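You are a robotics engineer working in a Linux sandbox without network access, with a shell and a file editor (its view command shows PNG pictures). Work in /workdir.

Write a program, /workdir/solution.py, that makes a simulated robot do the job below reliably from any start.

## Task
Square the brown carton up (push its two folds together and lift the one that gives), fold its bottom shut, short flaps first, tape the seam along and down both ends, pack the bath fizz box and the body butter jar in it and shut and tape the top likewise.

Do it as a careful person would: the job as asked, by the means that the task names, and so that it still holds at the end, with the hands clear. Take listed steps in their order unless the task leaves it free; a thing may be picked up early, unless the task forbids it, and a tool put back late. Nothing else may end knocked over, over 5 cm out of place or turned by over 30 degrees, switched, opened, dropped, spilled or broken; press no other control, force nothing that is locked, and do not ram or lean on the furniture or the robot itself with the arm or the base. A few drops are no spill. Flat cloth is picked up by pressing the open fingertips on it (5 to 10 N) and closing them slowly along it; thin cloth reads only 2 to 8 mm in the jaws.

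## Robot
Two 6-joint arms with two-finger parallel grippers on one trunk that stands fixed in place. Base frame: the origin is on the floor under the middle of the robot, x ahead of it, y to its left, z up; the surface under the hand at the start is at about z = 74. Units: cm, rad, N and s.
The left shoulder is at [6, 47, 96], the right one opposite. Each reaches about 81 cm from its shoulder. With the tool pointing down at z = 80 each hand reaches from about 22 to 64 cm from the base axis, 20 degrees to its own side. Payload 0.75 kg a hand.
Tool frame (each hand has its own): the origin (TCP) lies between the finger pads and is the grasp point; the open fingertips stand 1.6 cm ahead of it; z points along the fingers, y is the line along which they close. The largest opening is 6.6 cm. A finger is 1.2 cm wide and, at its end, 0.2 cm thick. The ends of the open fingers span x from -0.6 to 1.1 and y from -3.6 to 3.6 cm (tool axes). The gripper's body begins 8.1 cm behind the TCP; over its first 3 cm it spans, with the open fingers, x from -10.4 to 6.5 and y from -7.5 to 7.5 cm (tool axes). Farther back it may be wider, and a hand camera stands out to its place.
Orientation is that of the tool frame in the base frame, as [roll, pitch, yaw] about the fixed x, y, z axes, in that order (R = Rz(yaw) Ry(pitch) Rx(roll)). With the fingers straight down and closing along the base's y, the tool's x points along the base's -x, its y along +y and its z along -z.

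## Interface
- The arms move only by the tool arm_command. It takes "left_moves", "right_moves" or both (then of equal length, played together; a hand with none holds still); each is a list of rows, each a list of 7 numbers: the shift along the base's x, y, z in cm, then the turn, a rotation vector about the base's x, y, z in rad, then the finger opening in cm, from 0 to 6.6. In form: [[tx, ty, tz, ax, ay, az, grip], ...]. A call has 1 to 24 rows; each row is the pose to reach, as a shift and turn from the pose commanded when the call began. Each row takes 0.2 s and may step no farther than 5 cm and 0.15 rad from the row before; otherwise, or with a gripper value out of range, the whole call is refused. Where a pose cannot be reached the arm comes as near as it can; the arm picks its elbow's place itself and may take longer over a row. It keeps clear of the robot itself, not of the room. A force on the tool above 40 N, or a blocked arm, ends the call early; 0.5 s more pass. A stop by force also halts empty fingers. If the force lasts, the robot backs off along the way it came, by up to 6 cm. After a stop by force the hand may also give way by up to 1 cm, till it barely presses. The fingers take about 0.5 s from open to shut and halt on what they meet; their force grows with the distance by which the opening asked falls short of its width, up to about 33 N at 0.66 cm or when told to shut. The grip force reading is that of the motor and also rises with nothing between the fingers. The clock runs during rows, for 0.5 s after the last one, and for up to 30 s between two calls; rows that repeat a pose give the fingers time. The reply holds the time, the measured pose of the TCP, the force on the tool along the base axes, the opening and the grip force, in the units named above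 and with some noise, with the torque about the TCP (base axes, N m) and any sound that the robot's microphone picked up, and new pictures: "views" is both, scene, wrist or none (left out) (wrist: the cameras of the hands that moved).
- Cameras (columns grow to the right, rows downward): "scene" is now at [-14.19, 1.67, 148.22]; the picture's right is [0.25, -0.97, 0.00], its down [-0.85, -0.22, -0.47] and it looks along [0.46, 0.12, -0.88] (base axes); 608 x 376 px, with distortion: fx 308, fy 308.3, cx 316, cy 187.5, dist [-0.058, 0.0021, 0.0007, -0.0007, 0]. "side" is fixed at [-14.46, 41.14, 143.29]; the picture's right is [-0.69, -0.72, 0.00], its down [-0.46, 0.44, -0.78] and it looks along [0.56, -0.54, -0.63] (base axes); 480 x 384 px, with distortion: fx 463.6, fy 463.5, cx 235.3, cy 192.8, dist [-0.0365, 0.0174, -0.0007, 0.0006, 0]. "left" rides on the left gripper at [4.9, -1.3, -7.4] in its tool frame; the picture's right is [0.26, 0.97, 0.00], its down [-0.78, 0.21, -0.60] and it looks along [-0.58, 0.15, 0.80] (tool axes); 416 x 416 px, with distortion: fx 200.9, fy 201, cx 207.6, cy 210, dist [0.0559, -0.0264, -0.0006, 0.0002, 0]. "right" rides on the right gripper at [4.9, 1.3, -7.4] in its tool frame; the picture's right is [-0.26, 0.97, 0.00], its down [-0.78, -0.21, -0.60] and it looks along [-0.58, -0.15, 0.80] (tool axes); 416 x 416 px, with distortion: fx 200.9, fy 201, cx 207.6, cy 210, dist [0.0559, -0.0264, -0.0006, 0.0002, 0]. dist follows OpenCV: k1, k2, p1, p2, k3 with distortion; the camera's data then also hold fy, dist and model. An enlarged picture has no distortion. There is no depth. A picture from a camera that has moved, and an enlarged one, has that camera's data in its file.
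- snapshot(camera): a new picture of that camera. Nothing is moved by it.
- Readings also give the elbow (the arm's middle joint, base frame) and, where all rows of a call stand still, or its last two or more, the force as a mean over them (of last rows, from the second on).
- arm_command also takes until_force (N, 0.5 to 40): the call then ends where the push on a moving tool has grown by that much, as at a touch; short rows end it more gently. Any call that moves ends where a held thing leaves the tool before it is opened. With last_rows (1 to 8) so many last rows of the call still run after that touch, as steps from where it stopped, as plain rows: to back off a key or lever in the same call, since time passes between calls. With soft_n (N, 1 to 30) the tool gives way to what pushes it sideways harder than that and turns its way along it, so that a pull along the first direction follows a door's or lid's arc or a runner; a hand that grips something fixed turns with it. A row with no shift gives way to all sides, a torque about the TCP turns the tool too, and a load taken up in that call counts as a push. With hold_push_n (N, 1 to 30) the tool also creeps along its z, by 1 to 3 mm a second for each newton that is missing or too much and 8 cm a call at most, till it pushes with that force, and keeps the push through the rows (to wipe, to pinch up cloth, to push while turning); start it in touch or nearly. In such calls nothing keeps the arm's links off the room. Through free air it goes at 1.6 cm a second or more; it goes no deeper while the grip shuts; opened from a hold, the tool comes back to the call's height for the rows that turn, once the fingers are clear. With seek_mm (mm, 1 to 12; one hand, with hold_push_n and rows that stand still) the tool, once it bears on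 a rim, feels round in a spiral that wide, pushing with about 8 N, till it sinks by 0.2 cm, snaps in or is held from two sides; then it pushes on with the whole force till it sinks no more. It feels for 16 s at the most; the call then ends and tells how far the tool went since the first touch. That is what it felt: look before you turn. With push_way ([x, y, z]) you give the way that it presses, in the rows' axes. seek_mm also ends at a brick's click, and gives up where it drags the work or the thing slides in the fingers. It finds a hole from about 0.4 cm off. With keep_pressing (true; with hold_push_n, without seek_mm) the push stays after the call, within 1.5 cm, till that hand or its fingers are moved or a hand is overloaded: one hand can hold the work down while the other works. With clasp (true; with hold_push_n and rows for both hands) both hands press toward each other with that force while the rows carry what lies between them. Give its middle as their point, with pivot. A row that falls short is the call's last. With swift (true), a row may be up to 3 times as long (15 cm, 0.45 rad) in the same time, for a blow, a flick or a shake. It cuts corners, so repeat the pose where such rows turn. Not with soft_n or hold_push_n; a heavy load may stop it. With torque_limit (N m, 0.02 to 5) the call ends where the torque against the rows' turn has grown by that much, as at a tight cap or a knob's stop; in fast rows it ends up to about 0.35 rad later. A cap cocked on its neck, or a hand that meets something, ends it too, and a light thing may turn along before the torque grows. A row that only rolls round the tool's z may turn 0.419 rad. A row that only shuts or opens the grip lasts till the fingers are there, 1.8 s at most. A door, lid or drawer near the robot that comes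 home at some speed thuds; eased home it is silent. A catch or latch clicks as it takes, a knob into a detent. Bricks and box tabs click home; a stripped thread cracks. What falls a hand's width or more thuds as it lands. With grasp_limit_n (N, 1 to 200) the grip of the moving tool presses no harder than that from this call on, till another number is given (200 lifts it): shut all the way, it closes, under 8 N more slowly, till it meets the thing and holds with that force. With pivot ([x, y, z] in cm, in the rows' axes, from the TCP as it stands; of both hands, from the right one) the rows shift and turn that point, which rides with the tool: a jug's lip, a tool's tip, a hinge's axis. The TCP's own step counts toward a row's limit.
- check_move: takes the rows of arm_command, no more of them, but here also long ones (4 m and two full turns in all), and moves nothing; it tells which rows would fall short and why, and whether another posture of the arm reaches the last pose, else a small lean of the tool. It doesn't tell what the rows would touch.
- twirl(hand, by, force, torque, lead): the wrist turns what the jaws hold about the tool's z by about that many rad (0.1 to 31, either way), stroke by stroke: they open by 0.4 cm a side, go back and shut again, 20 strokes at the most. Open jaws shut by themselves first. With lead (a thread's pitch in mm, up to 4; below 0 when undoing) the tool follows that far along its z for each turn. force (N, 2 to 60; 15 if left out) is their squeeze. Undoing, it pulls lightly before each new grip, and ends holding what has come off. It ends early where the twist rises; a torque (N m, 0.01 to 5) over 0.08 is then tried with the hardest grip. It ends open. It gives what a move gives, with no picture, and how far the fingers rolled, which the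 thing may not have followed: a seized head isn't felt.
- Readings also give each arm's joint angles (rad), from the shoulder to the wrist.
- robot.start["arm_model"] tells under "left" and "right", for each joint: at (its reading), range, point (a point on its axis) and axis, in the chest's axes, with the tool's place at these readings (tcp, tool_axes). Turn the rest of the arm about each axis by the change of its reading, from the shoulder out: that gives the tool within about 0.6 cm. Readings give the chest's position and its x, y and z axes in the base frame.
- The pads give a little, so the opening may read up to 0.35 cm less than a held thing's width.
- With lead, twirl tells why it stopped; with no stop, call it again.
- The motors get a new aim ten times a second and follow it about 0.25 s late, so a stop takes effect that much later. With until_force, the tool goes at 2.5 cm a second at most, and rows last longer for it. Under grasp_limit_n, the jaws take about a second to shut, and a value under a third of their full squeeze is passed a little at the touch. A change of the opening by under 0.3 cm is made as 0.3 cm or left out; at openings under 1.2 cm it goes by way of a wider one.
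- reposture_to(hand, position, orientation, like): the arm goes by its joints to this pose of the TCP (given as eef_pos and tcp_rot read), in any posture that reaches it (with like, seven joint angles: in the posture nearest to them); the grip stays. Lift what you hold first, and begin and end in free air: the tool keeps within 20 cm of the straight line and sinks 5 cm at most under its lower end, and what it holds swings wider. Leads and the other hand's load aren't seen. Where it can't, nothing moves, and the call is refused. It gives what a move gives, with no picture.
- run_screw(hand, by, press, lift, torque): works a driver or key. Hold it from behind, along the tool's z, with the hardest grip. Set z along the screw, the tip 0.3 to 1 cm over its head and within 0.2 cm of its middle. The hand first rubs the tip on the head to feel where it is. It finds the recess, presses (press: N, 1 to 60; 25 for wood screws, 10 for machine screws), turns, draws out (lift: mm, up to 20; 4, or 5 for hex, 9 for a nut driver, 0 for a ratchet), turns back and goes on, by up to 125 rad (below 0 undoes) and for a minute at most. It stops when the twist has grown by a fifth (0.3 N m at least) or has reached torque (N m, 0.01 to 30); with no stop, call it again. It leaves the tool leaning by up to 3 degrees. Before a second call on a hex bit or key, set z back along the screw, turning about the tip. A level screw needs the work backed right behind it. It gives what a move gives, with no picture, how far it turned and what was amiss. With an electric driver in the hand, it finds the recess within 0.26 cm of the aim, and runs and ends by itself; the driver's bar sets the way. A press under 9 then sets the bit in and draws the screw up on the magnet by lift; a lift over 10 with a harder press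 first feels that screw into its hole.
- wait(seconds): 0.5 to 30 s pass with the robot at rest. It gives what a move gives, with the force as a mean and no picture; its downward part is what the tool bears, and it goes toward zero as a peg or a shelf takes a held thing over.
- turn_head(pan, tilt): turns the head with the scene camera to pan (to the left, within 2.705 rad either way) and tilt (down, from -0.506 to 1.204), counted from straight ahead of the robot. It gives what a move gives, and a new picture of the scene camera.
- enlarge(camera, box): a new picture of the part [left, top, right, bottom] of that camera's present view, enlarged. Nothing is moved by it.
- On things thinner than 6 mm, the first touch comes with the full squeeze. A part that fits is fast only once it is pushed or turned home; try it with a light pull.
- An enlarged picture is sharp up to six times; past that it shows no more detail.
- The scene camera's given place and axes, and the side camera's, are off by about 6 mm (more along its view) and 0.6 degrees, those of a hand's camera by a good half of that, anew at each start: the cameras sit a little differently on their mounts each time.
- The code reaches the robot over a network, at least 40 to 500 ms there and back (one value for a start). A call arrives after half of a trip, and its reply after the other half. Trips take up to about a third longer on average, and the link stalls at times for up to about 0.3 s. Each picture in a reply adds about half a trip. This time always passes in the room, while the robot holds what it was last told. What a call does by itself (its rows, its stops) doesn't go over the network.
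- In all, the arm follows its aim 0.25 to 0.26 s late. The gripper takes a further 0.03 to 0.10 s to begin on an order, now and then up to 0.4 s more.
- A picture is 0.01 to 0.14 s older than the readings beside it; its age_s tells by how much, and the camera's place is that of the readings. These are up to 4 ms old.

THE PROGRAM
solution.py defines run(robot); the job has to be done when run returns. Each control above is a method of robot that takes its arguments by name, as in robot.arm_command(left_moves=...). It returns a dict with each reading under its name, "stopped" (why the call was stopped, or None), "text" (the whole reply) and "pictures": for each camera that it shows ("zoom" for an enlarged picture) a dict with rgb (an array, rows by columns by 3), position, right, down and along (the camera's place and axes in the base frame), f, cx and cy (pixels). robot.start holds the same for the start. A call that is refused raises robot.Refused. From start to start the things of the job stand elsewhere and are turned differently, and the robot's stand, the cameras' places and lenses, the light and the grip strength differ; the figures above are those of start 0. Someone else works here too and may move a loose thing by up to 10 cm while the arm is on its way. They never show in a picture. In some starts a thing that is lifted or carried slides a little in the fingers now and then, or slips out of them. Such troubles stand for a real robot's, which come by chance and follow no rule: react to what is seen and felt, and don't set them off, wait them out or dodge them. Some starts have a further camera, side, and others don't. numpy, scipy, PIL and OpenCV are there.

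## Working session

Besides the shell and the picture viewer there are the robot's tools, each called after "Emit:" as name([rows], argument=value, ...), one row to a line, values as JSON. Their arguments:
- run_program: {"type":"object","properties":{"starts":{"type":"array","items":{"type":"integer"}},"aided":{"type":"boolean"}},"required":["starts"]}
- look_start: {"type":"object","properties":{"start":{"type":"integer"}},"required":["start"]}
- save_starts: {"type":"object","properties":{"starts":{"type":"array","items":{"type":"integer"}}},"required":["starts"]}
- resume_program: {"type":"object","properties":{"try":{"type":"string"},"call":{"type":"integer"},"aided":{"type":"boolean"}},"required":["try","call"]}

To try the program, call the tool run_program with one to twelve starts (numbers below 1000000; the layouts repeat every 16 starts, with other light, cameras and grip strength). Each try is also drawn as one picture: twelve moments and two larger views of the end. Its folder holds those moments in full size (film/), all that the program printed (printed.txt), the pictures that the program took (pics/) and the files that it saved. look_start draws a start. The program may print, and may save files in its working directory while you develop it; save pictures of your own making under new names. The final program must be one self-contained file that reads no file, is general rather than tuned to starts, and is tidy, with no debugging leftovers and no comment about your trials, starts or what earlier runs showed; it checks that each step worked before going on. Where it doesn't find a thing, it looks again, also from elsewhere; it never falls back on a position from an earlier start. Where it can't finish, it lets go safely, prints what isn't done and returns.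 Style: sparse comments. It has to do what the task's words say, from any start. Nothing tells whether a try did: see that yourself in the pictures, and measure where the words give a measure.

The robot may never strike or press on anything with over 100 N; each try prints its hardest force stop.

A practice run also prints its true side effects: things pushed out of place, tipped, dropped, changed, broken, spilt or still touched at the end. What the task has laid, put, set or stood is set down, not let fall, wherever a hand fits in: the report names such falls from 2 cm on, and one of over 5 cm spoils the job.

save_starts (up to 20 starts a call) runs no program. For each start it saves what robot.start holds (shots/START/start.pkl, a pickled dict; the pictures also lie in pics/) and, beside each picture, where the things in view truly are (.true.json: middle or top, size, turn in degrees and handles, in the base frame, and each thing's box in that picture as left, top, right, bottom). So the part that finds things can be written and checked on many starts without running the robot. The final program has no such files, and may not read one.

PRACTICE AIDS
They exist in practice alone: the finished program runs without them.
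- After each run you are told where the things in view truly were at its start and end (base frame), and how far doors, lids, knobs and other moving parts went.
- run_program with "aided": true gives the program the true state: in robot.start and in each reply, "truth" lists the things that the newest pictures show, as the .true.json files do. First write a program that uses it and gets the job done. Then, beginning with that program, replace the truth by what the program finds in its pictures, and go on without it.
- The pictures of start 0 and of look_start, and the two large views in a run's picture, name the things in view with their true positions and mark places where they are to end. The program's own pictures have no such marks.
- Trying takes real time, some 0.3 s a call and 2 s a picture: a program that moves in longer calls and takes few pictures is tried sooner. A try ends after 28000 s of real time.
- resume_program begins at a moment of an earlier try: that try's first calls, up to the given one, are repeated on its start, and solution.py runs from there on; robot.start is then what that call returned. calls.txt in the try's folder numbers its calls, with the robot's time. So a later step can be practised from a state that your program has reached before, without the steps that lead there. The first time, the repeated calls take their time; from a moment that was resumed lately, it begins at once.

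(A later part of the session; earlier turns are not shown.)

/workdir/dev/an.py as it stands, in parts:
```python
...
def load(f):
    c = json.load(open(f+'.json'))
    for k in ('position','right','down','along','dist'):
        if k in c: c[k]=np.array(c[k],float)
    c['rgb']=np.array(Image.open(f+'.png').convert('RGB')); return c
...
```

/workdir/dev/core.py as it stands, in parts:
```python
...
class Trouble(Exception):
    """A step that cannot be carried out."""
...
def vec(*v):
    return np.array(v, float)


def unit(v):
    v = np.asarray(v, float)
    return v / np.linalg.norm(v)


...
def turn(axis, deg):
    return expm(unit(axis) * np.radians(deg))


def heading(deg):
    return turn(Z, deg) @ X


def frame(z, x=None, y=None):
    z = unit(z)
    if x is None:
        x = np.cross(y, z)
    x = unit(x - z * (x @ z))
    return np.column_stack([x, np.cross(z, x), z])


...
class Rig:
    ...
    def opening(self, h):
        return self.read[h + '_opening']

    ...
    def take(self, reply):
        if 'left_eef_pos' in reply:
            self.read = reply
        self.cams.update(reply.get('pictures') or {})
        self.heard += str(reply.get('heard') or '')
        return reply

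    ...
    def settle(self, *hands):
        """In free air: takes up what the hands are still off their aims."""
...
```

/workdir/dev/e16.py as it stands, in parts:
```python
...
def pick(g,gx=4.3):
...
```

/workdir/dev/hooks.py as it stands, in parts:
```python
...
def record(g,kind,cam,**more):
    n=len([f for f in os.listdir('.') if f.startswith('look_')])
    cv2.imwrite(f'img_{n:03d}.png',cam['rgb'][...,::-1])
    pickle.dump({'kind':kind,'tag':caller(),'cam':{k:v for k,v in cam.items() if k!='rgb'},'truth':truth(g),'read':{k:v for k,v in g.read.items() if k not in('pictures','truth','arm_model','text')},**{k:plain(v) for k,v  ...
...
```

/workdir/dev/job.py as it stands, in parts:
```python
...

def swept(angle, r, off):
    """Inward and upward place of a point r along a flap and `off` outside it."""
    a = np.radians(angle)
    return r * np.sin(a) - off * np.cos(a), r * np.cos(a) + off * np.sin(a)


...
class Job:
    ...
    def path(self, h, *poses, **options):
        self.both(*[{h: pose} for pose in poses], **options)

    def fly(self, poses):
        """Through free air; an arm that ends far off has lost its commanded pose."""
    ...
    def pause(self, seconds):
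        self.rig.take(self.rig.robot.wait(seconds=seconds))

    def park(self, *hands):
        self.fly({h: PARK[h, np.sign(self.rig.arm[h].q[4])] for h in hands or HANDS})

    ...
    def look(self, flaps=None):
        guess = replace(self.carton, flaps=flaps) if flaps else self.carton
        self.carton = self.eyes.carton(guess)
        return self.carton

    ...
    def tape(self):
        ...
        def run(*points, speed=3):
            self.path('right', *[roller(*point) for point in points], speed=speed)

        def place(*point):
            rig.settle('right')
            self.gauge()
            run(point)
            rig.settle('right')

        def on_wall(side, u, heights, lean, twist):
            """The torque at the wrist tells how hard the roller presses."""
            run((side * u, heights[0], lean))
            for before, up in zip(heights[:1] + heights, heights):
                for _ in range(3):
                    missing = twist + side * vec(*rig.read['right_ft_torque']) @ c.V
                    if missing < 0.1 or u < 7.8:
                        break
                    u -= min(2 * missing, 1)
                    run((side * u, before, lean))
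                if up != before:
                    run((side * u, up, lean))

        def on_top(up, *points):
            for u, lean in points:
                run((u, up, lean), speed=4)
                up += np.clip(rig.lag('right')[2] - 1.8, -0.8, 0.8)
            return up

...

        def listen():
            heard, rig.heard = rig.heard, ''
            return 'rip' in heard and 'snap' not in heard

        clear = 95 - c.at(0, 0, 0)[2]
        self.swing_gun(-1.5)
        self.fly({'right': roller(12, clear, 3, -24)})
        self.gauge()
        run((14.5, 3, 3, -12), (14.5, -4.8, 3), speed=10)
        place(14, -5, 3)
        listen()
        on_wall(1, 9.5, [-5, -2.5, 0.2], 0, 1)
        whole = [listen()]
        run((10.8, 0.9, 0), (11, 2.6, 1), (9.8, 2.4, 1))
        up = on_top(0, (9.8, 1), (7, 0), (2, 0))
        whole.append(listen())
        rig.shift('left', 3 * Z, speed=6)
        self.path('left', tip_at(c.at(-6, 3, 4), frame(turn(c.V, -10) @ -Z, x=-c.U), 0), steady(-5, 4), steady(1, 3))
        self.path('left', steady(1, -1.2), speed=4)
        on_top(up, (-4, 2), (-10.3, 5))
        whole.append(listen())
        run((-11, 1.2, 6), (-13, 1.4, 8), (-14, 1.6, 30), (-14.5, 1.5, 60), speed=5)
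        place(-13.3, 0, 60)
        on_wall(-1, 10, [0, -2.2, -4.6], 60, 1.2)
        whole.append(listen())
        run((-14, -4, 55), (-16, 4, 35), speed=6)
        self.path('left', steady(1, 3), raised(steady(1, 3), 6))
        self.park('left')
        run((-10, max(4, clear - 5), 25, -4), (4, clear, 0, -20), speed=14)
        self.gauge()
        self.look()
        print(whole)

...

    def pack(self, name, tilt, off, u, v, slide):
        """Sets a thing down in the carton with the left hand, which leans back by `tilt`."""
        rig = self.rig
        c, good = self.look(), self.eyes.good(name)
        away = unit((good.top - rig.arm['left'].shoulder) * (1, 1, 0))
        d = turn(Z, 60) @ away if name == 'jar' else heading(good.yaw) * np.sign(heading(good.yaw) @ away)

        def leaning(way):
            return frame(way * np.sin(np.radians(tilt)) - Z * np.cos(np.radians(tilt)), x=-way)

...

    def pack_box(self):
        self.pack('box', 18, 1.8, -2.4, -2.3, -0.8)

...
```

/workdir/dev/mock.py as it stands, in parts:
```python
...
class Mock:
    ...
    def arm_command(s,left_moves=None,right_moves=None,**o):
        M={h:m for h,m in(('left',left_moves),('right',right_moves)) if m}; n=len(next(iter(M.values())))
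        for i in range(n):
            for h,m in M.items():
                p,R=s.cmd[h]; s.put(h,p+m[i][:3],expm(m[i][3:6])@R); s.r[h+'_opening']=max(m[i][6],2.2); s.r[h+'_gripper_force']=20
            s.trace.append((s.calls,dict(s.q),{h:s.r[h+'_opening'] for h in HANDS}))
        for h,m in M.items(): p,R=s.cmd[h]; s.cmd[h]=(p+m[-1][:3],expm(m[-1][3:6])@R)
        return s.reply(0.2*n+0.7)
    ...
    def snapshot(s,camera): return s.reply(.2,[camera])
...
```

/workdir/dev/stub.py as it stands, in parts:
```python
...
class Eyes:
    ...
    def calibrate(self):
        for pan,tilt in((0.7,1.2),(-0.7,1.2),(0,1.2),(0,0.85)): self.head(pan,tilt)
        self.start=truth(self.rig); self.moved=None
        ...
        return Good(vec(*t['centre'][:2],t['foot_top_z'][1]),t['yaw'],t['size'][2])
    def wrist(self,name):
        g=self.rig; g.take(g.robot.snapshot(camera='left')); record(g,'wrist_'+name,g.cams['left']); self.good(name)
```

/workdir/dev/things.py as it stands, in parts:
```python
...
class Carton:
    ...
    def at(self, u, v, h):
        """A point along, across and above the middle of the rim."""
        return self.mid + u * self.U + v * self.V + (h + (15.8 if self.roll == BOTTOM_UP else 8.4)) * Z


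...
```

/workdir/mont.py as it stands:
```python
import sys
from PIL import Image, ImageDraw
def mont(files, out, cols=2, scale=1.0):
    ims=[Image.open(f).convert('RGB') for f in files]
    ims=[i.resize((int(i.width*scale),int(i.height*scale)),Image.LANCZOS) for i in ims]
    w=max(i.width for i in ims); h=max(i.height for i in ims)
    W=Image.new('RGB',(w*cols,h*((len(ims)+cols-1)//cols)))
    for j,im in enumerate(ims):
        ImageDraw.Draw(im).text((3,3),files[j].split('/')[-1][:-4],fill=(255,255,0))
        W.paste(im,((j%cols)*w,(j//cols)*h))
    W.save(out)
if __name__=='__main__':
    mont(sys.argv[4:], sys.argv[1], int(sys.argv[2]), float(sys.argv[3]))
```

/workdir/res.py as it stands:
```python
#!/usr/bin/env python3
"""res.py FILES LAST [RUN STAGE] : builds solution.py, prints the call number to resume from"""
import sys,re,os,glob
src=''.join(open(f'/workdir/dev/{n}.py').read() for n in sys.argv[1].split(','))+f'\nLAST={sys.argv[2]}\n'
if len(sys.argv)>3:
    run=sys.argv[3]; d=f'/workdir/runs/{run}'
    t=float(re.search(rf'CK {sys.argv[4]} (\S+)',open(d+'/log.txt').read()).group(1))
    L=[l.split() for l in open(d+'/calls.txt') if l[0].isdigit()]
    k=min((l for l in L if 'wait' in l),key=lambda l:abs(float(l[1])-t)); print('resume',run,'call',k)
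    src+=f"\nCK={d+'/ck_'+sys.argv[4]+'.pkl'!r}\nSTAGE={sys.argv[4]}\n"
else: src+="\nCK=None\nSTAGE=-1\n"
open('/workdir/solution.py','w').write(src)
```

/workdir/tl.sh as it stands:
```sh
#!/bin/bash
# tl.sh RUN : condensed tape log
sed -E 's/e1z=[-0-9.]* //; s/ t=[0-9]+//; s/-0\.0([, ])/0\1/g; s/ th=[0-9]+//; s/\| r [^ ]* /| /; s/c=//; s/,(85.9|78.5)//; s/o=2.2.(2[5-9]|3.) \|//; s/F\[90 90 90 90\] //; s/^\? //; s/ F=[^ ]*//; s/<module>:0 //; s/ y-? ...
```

```bash
cd /workdir && ./tl.sh 065_start7 | awk '/^== (6|14) /{p=1} /^CK/{p=0} p' | grep -v "^swing" | sed -E 's/^tape:[0-9]+ //; s/ f=[^ ]*//' | cut -c1-110; python3 - <<'E'
import pickle,glob
for f in sorted(glob.glob('runs/065_start7/look_*.pkl')):
    d=pickle.load(open(f,'rb')); print(f[-7:-4],d['kind'],d['tag'],end='; ')
E
```

```text
== 6 seal
34.3,-3.0 e=0.0,0,0.3 r 12.5,-24.4,5.3 d=0.4,-0.4,-0.1 L4 T=0.25 
34.3,-3.0 e=-0.1,0.1,-0.3 r 14.3,0.2,-5.1 d=0,0.2,0.0 L3 T=0.35 
34.3,-3.0 e=0.1,0.2,0.0 r 14.5,0.8,-4.7 d=0,0.6,0.0 L3 T=0.24 
34.3,-3.0 e=0,0.1,-0.2 r 13.8,-0.1,-5.1 d=-0.1,-0.1,0.0 L2 T=-0.15 
34.3,-3.0 e=0.1,0.1,-0.1 r 13.9,0,-5.1 d=-0.1,-0.1,0.0 L2 T=0.24 
34.3,-3.0 e=0.9,-0.6,-0.1 r 12.0,-0.4,-5.4 d=0.8,0.0,-0.2 L4 T=-0.53 
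34.3,-3.0 e=1.1,-0.8,-0.1 o=2.3/28 | r 12.1,-0.5,-5.5 d=1.6,0.0,-0.3 L7 T=-0.57 
34.3,-3.0 e=1.3,-0.9,-0.2 o=2.3/28 | r 12.1,-0.6,-5.6 d=2.0,0,-0.2 L9 T=-0.86 
34.3,-3.0 e=1.2,-0.9,-0.4 o=2.3/28 | r 12.1,-0.6,-3.3 d=2.0,0,-0.2 L9 T=-1.13  rip
34.3,-3.0 e=1.3,-0.9,-0.1 o=2.3/28 | r 12.1,-0.9,-0.4 d=2.0,-0.2,-0.3 L9 T=-1.20  rip
34.3,-3.0 e=0.1,0.0,-0.4 r 9.9,0,1.8 d=0.2,0.0,-0.3 L1 T=0.31 
34.3,-3.0 e=-0.2,-0.1,1.9 r 9.9,-0.3,1.7 d=-0.1,-0.8,-0.2 L1 T=0.28  rip
34.3,-3.0 e=0,-0.2,1.8 r 7.3,-0.3,1.7 d=-0.1,-0.8,-0.2 L1 T=0.23  rip
34.3,-3.0 e=0.0,-0.2,1.8 r 2.2,-0.5,1.7 d=0.0,-1.0,-0.1 L0 T=0.20  rip
34.3,-2.9 l -6.9,-0.1,2.9 e=-0.4,-0.2,0.2 | r 2.1,-0.4,1.8 d=-0.1,-0.8,-0.1 L0 T=0.30 
34.3,-3.0 l 0.9,5.4,2.8 e=0,0.1,-0.2 | r 2.0,-0.5,1.7 d=-0.2,-1.0,-0.1 L-0 T=0.22 
34.2,-3.3 l 1.1,5.4,0 e=0.0,-0.2,1.2 | r 2.1,0.0,1.7 d=-0.1,-0.9,-0.1 L0 T=0.21 
34.2,-3.4 e=0.1,-0.3,1.7 r -3.9,0.2,1.7 d=-0.1,-0.7,-0.1 L2 T=0.27  rip, rip
34.2,-3.4 e=0.1,-0.2,1.7 r -10.0,0.1,1.7 d=0.1,-0.9,0 L5 T=0.19  rip, rip
34.2,-3.4 e=0.0,0,-0.2 r -15.0,-0.2,1.4 d=-0.4,-0.5,0.3 L58 T=0.57 
34.2,-3.4 e=0.0,0.0,0.1 r -15.0,0,1.7 d=-0.4,-0.4,0.2 L58 T=0.61 
34.2,-3.4 e=0,0.1,-0.1 r -13.3,0.5,-0.1 d=0.1,0.0,0.1 L60 T=0.27 
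34.2,-3.4 e=0.2,0,-0.2 r -13.1,0.4,0.0 d=0,0,0.1 L61 T=0.59 
34.4,-3.5 e=-0.8,0.1,-0.3 o=2.3/28 | r -12.0,1.1,-1.4 d=-0.8,0.4,-0.9 L56 T=0.81  rip
34.5,-3.4 e=-1.1,0.1,-0.2 o=2.3/28 | r -12.2,1.0,-2.0 d=-1.3,0.3,-1.4 L53 T=1.03 
34.6,-3.4 e=-1.3,0.2,-0.2 o=2.3/28 | r -12.2,1.2,-2.0 d=-1.2,0.5,-1.4 L53 T=1.15 
34.7,-3.4 e=-1.2,0.2,0.0 o=2.3/28 | r -12.2,1.2,-4.0 d=-1.3,0.4,-1.3 L53 T=1.16  rip
34.7,-3.4 e=-1.2,0.2,0.0 o=2.3/28 | r -12.3,1.3,-6.4 d=-1.3,0.4,-1.4 L53 T=1.11 
34.7,-3.4 e=0,-0.1,-0.2 o=2.3/28 | r -17.8,0.7,3.0 d=-1.3,0.4,-0.8 L31 T=0.17 
34.5,-3.1 l 1.0,5.5,9.1 e=0.1,0.1,0.1 | r -17.6,0.6,3.0 d=-1.4,0.5,-0.8 L30 T=0.09 
34.5,-3.1 l -12.0,20.7,16.1 e=-0.1,-0.1,0.5 | r -17.6,0.6,3.0 d=-1.4,0.5,-0.8 L30 T=0.15 
34.5,-3.1 e=-0.2,0.1,0.2 r 2.8,-20.0,4.8 d=-0.6,0.0,-0.7 L-1 T=-0.12  snap
== 14 seal
38.0,-1.8 e=0.0,0.1,-0.1 r 12.2,-24.2,12.3 d=0.3,-0.2,-0.2 L4 T=0.29 
38.0,-1.8 e=-0.1,0.0,-0.5 r 14.4,0.0,-5.2 d=0.2,0.2,0.1 L3 T=0.36 
38.0,-1.8 e=0.1,0.2,-0.4 r 14.6,0.6,-5.1 d=0,0.3,0.1 L3 T=0.24 
38.0,-1.8 e=0.0,0.2,-0.2 r 14.0,0.2,-5.2 d=0,0,0.0 L3 T=-0.10 
38.0,-1.8 e=-0.2,0,-0.4 r 13.8,-0.4,-5.4 d=0.1,-0.1,0 L3 T=0.20 
38.0,-1.8 e=1.0,-0.7,-0.2 r 12.0,-0.4,-5.5 d=0.8,0.2,-0.2 L4 T=-0.55  rip
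38.0,-1.8 e=1.0,-0.8,-0.1 r 12.0,-0.5,-5.4 d=1.6,0.1,-0.2 L7 T=-0.60 
38.0,-1.8 e=1.3,-0.9,-0.1 o=2.3/28 | r 12.1,-0.5,-5.5 d=2.2,0.1,-0.3 L9 T=-0.73 
38.0,-1.8 e=1.1,-1.0,-0.3 o=2.3/28 | r 12.1,-1.1,-3.3 d=2.1,0,-0.3 L9 T=-1.31  rip, snap, rip
38.0,-1.8 e=1.2,-1.0,-0.4 o=2.3/28 | r 12.1,-1.1,-0.6 d=2.1,0,-0.3 L9 T=-1.23  rip
38.0,-1.8 e=0.1,-0.1,-0.4 r 10.3,0.1,1.8 d=0.3,0.1,-0.2 L2 T=0.22 
38.0,-1.8 e=-0.1,0.1,2.0 r 10.3,0.5,1.7 d=0.2,-0.4,-0.2 L3 T=0.32  rip
38.0,-1.8 e=0.1,0.0,1.8 r 7.4,0.0,1.8 d=0.0,-0.7,-0.2 L1 T=0.28  rip
38.0,-1.8 e=0.2,0,1.8 r 2.7,0,1.7 d=0.1,-0.7,-0.2 L1 T=0.36  rip, rip
38.0,-1.8 l -6.8,-0.2,2.7 e=-0.4,-0.2,0.0 | r 2.7,0,1.7 d=0.2,-0.7,-0.2 L1 T=0.36 
38.0,-1.8 l 0.9,5.5,2.8 e=0,0.1,-0.2 | r 2.7,0.2,1.7 d=0.2,-0.5,-0.2 L1 T=0.30 
38.0,-1.8 l 1.2,5.2,0 e=0.2,-0.1,1.1 | r 2.5,0.2,1.8 d=0,-0.5,-0.1 L1 T=0.34 
38.0,-1.8 e=0.2,0.0,1.7 r -3.6,0.6,1.7 d=0.1,-0.2,-0.1 L3 T=0.31  rip, rip
38.0,-1.8 e=0.2,-0.1,1.7 r -9.8,0.5,1.7 d=0.1,-0.3,-0.1 L6 T=0.25  rip, rip
38.0,-1.8 e=0.1,-0.1,0 r -14.8,0.2,1.8 d=-0.2,0.2,0.5 L59 T=0.63 
38.0,-1.9 e=0,0.1,-0.1 r -14.9,0.3,1.7 d=-0.3,0.2,0.4 L59 T=0.60 
38.0,-1.9 e=0,0.0,-0.1 r -13.4,0.2,-0.2 d=0.0,0.1,0.0 L60 T=0.24 
38.0,-1.9 e=0.2,-0.1,0.0 r -12.9,-0.1,0.2 d=0.1,-0.1,0.1 L61 T=0.58 
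38.1,-1.9 e=-0.9,0.2,-0.3 r -12.1,0.7,-1.6 d=-0.8,0.1,-1.0 L55 T=0.76  rip
38.2,-2.0 e=-1.1,0.2,-0.2 o=2.3/28 | r -12.1,0.6,-2.1 d=-1.3,0,-1.5 L53 T=0.93 
38.2,-2.0 e=-1.2,0.4,-0.2 o=2.4/28 | r -12.0,0.7,-2.4 d=-1.5,-0.2,-1.7 L52 T=0.99 
38.3,-2.0 e=-1.4,0.3,-0.1 o=2.4/28 | r -12.0,0.7,-2.4 d=-1.6,-0.2,-1.8 L51 T=1.15 
38.3,-2.0 e=-1.3,0.5,0 o=2.4/28 | r -12.0,0.8,-4.6 d=-1.7,-0.2,-1.9 L51 T=1.32  rip, snap, rip
38.3,-2.0 e=-1.3,0.5,0.0 o=2.4/28 | r -11.9,0.8,-6.8 d=-1.6,-0.2,-1.8 L51 T=1.30  rip
38.3,-2.0 e=0,0.1,-0.2 o=2.3/28 | r -17.7,0.6,2.9 d=-1.2,0.2,-0.9 L30 T=0.02  snap
38.2,-1.9 l 1.0,5.5,9.1 e=0.2,0.1,0.1 | r -17.7,0.7,2.9 d=-1.2,0.3,-0.9 L30 T=0.06 
38.2,-1.9 l -14.5,19.3,23.4 e=-0.2,-0.1,0.4 | r -17.7,0.7,2.9 d=-1.2,0.3,-0.9 L30 T=0.05 
38.2,-1.9 e=-0.1,0.0,0.1 r 2.5,-20.5,11.9 d=-0.7,-0.4,-0.8 L-2 T=-0.13 
000 carton tape:2; 001 gun tape:46; 002 gun tape:48; 003 gun tape:61; 004 gun tape:68; 005 carton tape:69; 006 gun return_gun:4; 007 carton roll_over:3; 008 carton roll_over:40; 009 carton splay:2; 010 carton splay:13; 011 carton pack:3; 012 box pack:3; 013 wrist_box pack:14; 014 box pack:14; 015 carton pack:3; 016 jar pack:3; 017 wrist_jar pack:14; 018 jar pack:14; 019 carton fold:2; 020 carton fold:13; 021 carton fold:28; 022 carton fold:35; 023 scene take_gun:4; 024 gun take_gun:4; 025 gun take_gun:24; 026 carton tape:2; 027 gun tape:46; 028 gun tape:48; 029 gun tape:61; 030 gun tape:68; 031 carton tape:69; 032 gun return_gun:4; 
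```

```bash
cd /workdir && python3 mont.py /tmp/m.png 2 0.9 runs/065_start7/img_{005,008,031,018}.png
```

```text
(no output)
```

View /tmp/m.png

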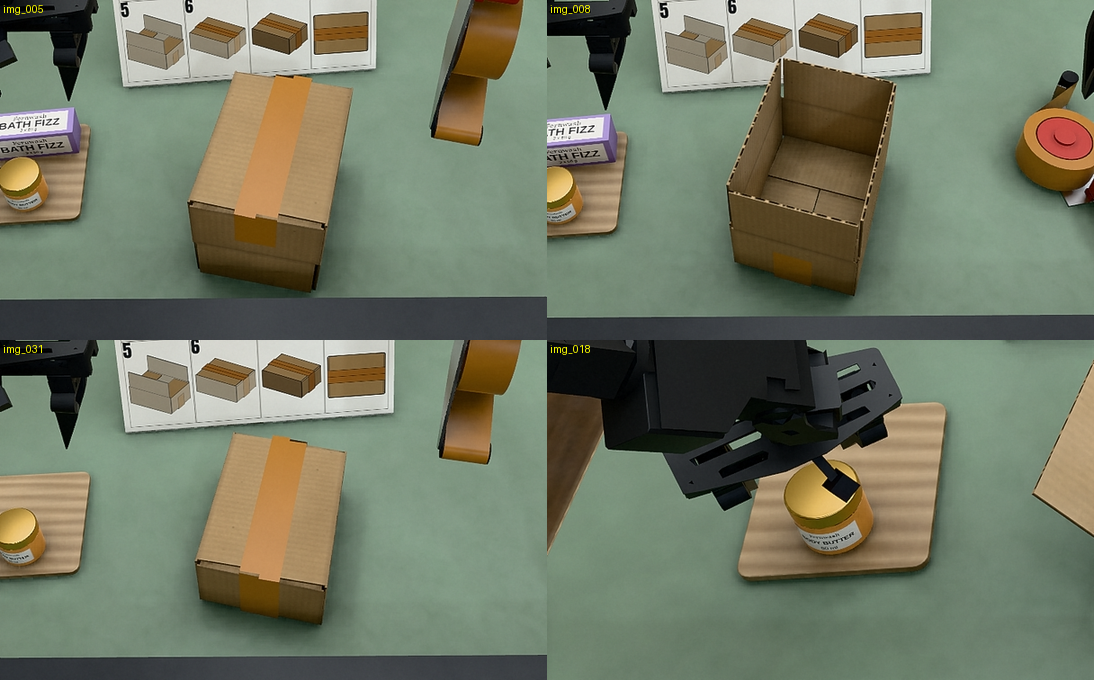

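```bash
cd /workdir && python3 - <<'E'
s=open('dev/job.py').read()
i=s.index("        def on_wall(side"); j=s.index("        def on_top(up")
s=s[:i]+'''        def on_wall(side, u, heights, lean):
            """The torque at the wrist tells how hard the roller presses."""
            for up in heights:
                run((side * u, up, lean, 0.6 * side))
                missing = 0.9 + side * vec(*rig.read['right_ft_torque']) @ c.V
                if missing > 0 and (side < 0 or up > heights[0]):
                    u -= min(2.5 * missing, 0.8)
                    run((side * u, up, lean, 0.6 * side))
                yield listen()

'''+s[j:]
i=s.index("        listen()\n        on_wall(1"); j=s.index("        run((10.8, 0.9, 0)")
s=s[:i]+'''        whole = [*on_wall(1, 8.7, (-5, -2.8, 0.2), 0)]
'''+s[j:]
s=s.replace('''        on_top(up, (-4, 2), (-10.3, 5))
        whole.append(listen())
        run((-11, 1.2, 6), (-13, 1.4, 8), (-14, 1.6, 30), (-14.5, 1.5, 60), speed=5)
        place(-13.3, 0, 60)
        on_wall(-1, 10, [0, -2.2, -4.6], 60, 1.2)
        whole.append(listen())
''','''        up = on_top(up, (-4, 2), (-10, 6))
        run((-11.3, up + 0.3, 10), (-12.8, 1, 15), (-14, 1.5, 30))
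        whole.append(listen())
        run((-14.2, 0.5, 60), speed=5)
        place(-13.3, 0, 60, -0.4)
        whole += on_wall(-1, 9.8, (0, -1.8, -4), 60)
''')
s=s.replace("return 'rip' in heard and 'snap' not in heard","return heard")
s=s.replace("run((14.5, 3, 3, -12), (14.5, -4.8, 3), speed=10)\n        place(14, -5, 3)","run((14.5, 3, 3, -12), (14.5, -4.8, 3), speed=10)\n        place(14, -5, 3, 0.3)")
i=s.index("    def pack(self, name"); j=s.index("    def pack_box(self)")
s=s[:i]+'''    def pick(self, name, tilt, off):
        """Takes a thing by its top with the left hand, which leans back by `tilt`."""
        rig, arm = self.rig, self.rig.arm['left']
        for _ in range(5):
            good = self.eyes.good(name)
            away = unit((good.top - arm.shoulder) * (1, 1, 0))
            way = turn(Z, 60) @ away if name == 'jar' else heading(good.yaw) * np.sign(heading(good.yaw) @ away)
            behind = 2.5 * way * (name == 'jar')
            p = good.top - 0.6 * Z + off * way
            self.fly({'left': (p + 16 * Z, leaning(way, tilt), 6.6)})
            self.path('left', (p + 4 * Z - behind, None, None))
            rig.settle('left')
            near = self.eyes.close_up(name, good)
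            if near:
                p += (near.top - good.top) * (1, 1, 0)
                self.path('left', (p + 3.5 * Z - behind, None, None), speed=4)
                rig.settle('left')
                self.path('left', (p - behind, None, None), (p, None, None), speed=4)
                self.path('left', (None, None, 0), grasp_limit_n=12)
                self.pause(0.5)
                if rig.opening('left') > 4:
                    arm.load = 1.5, np.zeros(3)
                    self.path('left', (vec(*p[:2], 95), None, None), speed=10)
                    return good
                self.path('left', (None, None, 6.6), grasp_limit_n=200)
            self.path('left', (p + 16 * Z, None, None))
            self.park('left')
        raise Trouble(f'the {name} cannot be picked up')

    def pack(self, name, tilt, off, u, v, slide):
        rig = self.rig
        good = self.pick(name, tilt, off)
        c = self.look()

        def inside(du, dv, up):
            return c.at(u + off + du, v + dv, up - 8.3 + good.height), leaning(c.U, tilt), None

        self.path('left', inside(0, 4 - v, 16))
        rig.settle('left')
        self.path('left', inside(0, 0, 6), speed=8)
        self.path('left', inside(0, 0, 0.3), inside(slide, 0, 0), speed=4)
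        rig.arm['left'].load = None
        self.path('left', (None, None, min(6.6, rig.opening('left') + 1.2)), grasp_limit_n=200)
        self.path('left', inside(0, 0, 6), speed=6)
        self.path('left', inside(-1, 4 - v, 16))
        self.park('left')
        self.look()

'''+s[j:]
s=s.replace('''def swept(angle''','''def leaning(way, tilt):
    return frame(way * np.sin(np.radians(tilt)) - Z * np.cos(np.radians(tilt)), x=-way)


def swept(angle''')
open('dev/job.py','w').write(s)
s=open('dev/stub.py').read()
s=s.replace("""    def wrist(self,name):
        g=self.rig; g.take(g.robot.snapshot(camera='left')); record(g,'wrist_'+name,g.cams['left']); self.good(name)""","""    def close_up(self,name,good):
        g=self.rig; g.take(g.robot.snapshot(camera='left')); record(g,'wrist_'+name,g.cams['left'],guess=good); return self.good(name)""")
s=s.replace("for pan,tilt in((0.7,1.2),(-0.7,1.2),(0,1.2),(0,0.85))","for pan,tilt in((0.7,1.2),(-0.7,1.2),(0,1.2),(0,0.85))")
open('dev/stub.py','w').write(s)
E
./res.py core,things,stub,job,hooks 99; for n in 0 1 9 12; do python3 dev/mock.py $n 2>&1 | tail -7; done
```

```text
    self.pack('box', 18, 1.8, -2.4, -2.3, -0.8)
    ~~~~~~~~~^^^^^^^^^^^^^^^^^^^^^^^^^^^^^^^^^^
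  File "/workdir/solution.py", line 980, in pack
    good = self.pick(name, tilt, off)
  File "/workdir/solution.py", line 976, in pick
    raise Trouble(f'the {name} cannot be picked up')
<run_path>.Trouble: the box cannot be picked up
    self.pack('box', 18, 1.8, -2.4, -2.3, -0.8)
    ~~~~~~~~~^^^^^^^^^^^^^^^^^^^^^^^^^^^^^^^^^^
  File "/workdir/solution.py", line 980, in pack
    good = self.pick(name, tilt, off)
  File "/workdir/solution.py", line 976, in pick
    raise Trouble(f'the {name} cannot be picked up')
<run_path>.Trouble: the box cannot be picked up
    self.pack('box', 18, 1.8, -2.4, -2.3, -0.8)
    ~~~~~~~~~^^^^^^^^^^^^^^^^^^^^^^^^^^^^^^^^^^
  File "/workdir/solution.py", line 980, in pack
    good = self.pick(name, tilt, off)
  File "/workdir/solution.py", line 976, in pick
    raise Trouble(f'the {name} cannot be picked up')
<run_path>.Trouble: the box cannot be picked up
    self.pack('box', 18, 1.8, -2.4, -2.3, -0.8)
    ~~~~~~~~~^^^^^^^^^^^^^^^^^^^^^^^^^^^^^^^^^^
  File "/workdir/solution.py", line 980, in pack
    good = self.pick(name, tilt, off)
  File "/workdir/solution.py", line 976, in pick
    raise Trouble(f'the {name} cannot be picked up')
<run_path>.Trouble: the box cannot be picked up
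```

```bash
cd /workdir && sed -i "s/max(m\[i\]\[6\],2.2)/max(m[i][6],2.2 if h=='right' else 4.8)/" dev/mock.py && for n in 0 1 9 12; do python3 dev/mock.py $n 2>&1 | grep -v "^\[" | tail -5 | cut -c1-200; done
```

```text
calls 441 clock 736
left qmin [ 0.44 -0.09  0.89 -2.36 -1.41 -1.36] qmax [1.38 0.96 2.21 0.86 1.6  2.99]
right qmin [-0.39 -0.44  0.77 -2.83 -1.66 -2.79] qmax [1.99 0.98 2.65 1.47 1.66 3.  ]
calls 453 clock 762
left qmin [ 0.31 -0.09  0.89 -2.36 -1.41 -1.74] qmax [1.38 0.96 2.26 0.86 1.6  2.99]
right qmin [-0.39 -0.44  0.77 -2.83 -1.66 -2.79] qmax [1.99 0.98 2.65 1.47 1.71 3.  ]
calls 441 clock 735
left qmin [ 0.44 -0.09  0.57 -2.36 -1.41 -1.35] qmax [1.38 1.1  2.21 0.84 1.6  2.99]
right qmin [-0.39 -0.44  0.97 -2.83 -1.66 -2.79] qmax [1.99 0.91 2.65 1.44 1.67 3.  ]
calls 441 clock 735
left qmin [ 0.42 -0.09  0.89 -2.36 -1.41 -1.37] qmax [1.38 0.96 2.21 0.86 1.6  2.99]
right qmin [-0.39 -0.44  0.77 -2.83 -1.66 -2.79] qmax [1.99 0.98 2.65 1.47 1.67 3.  ]
```

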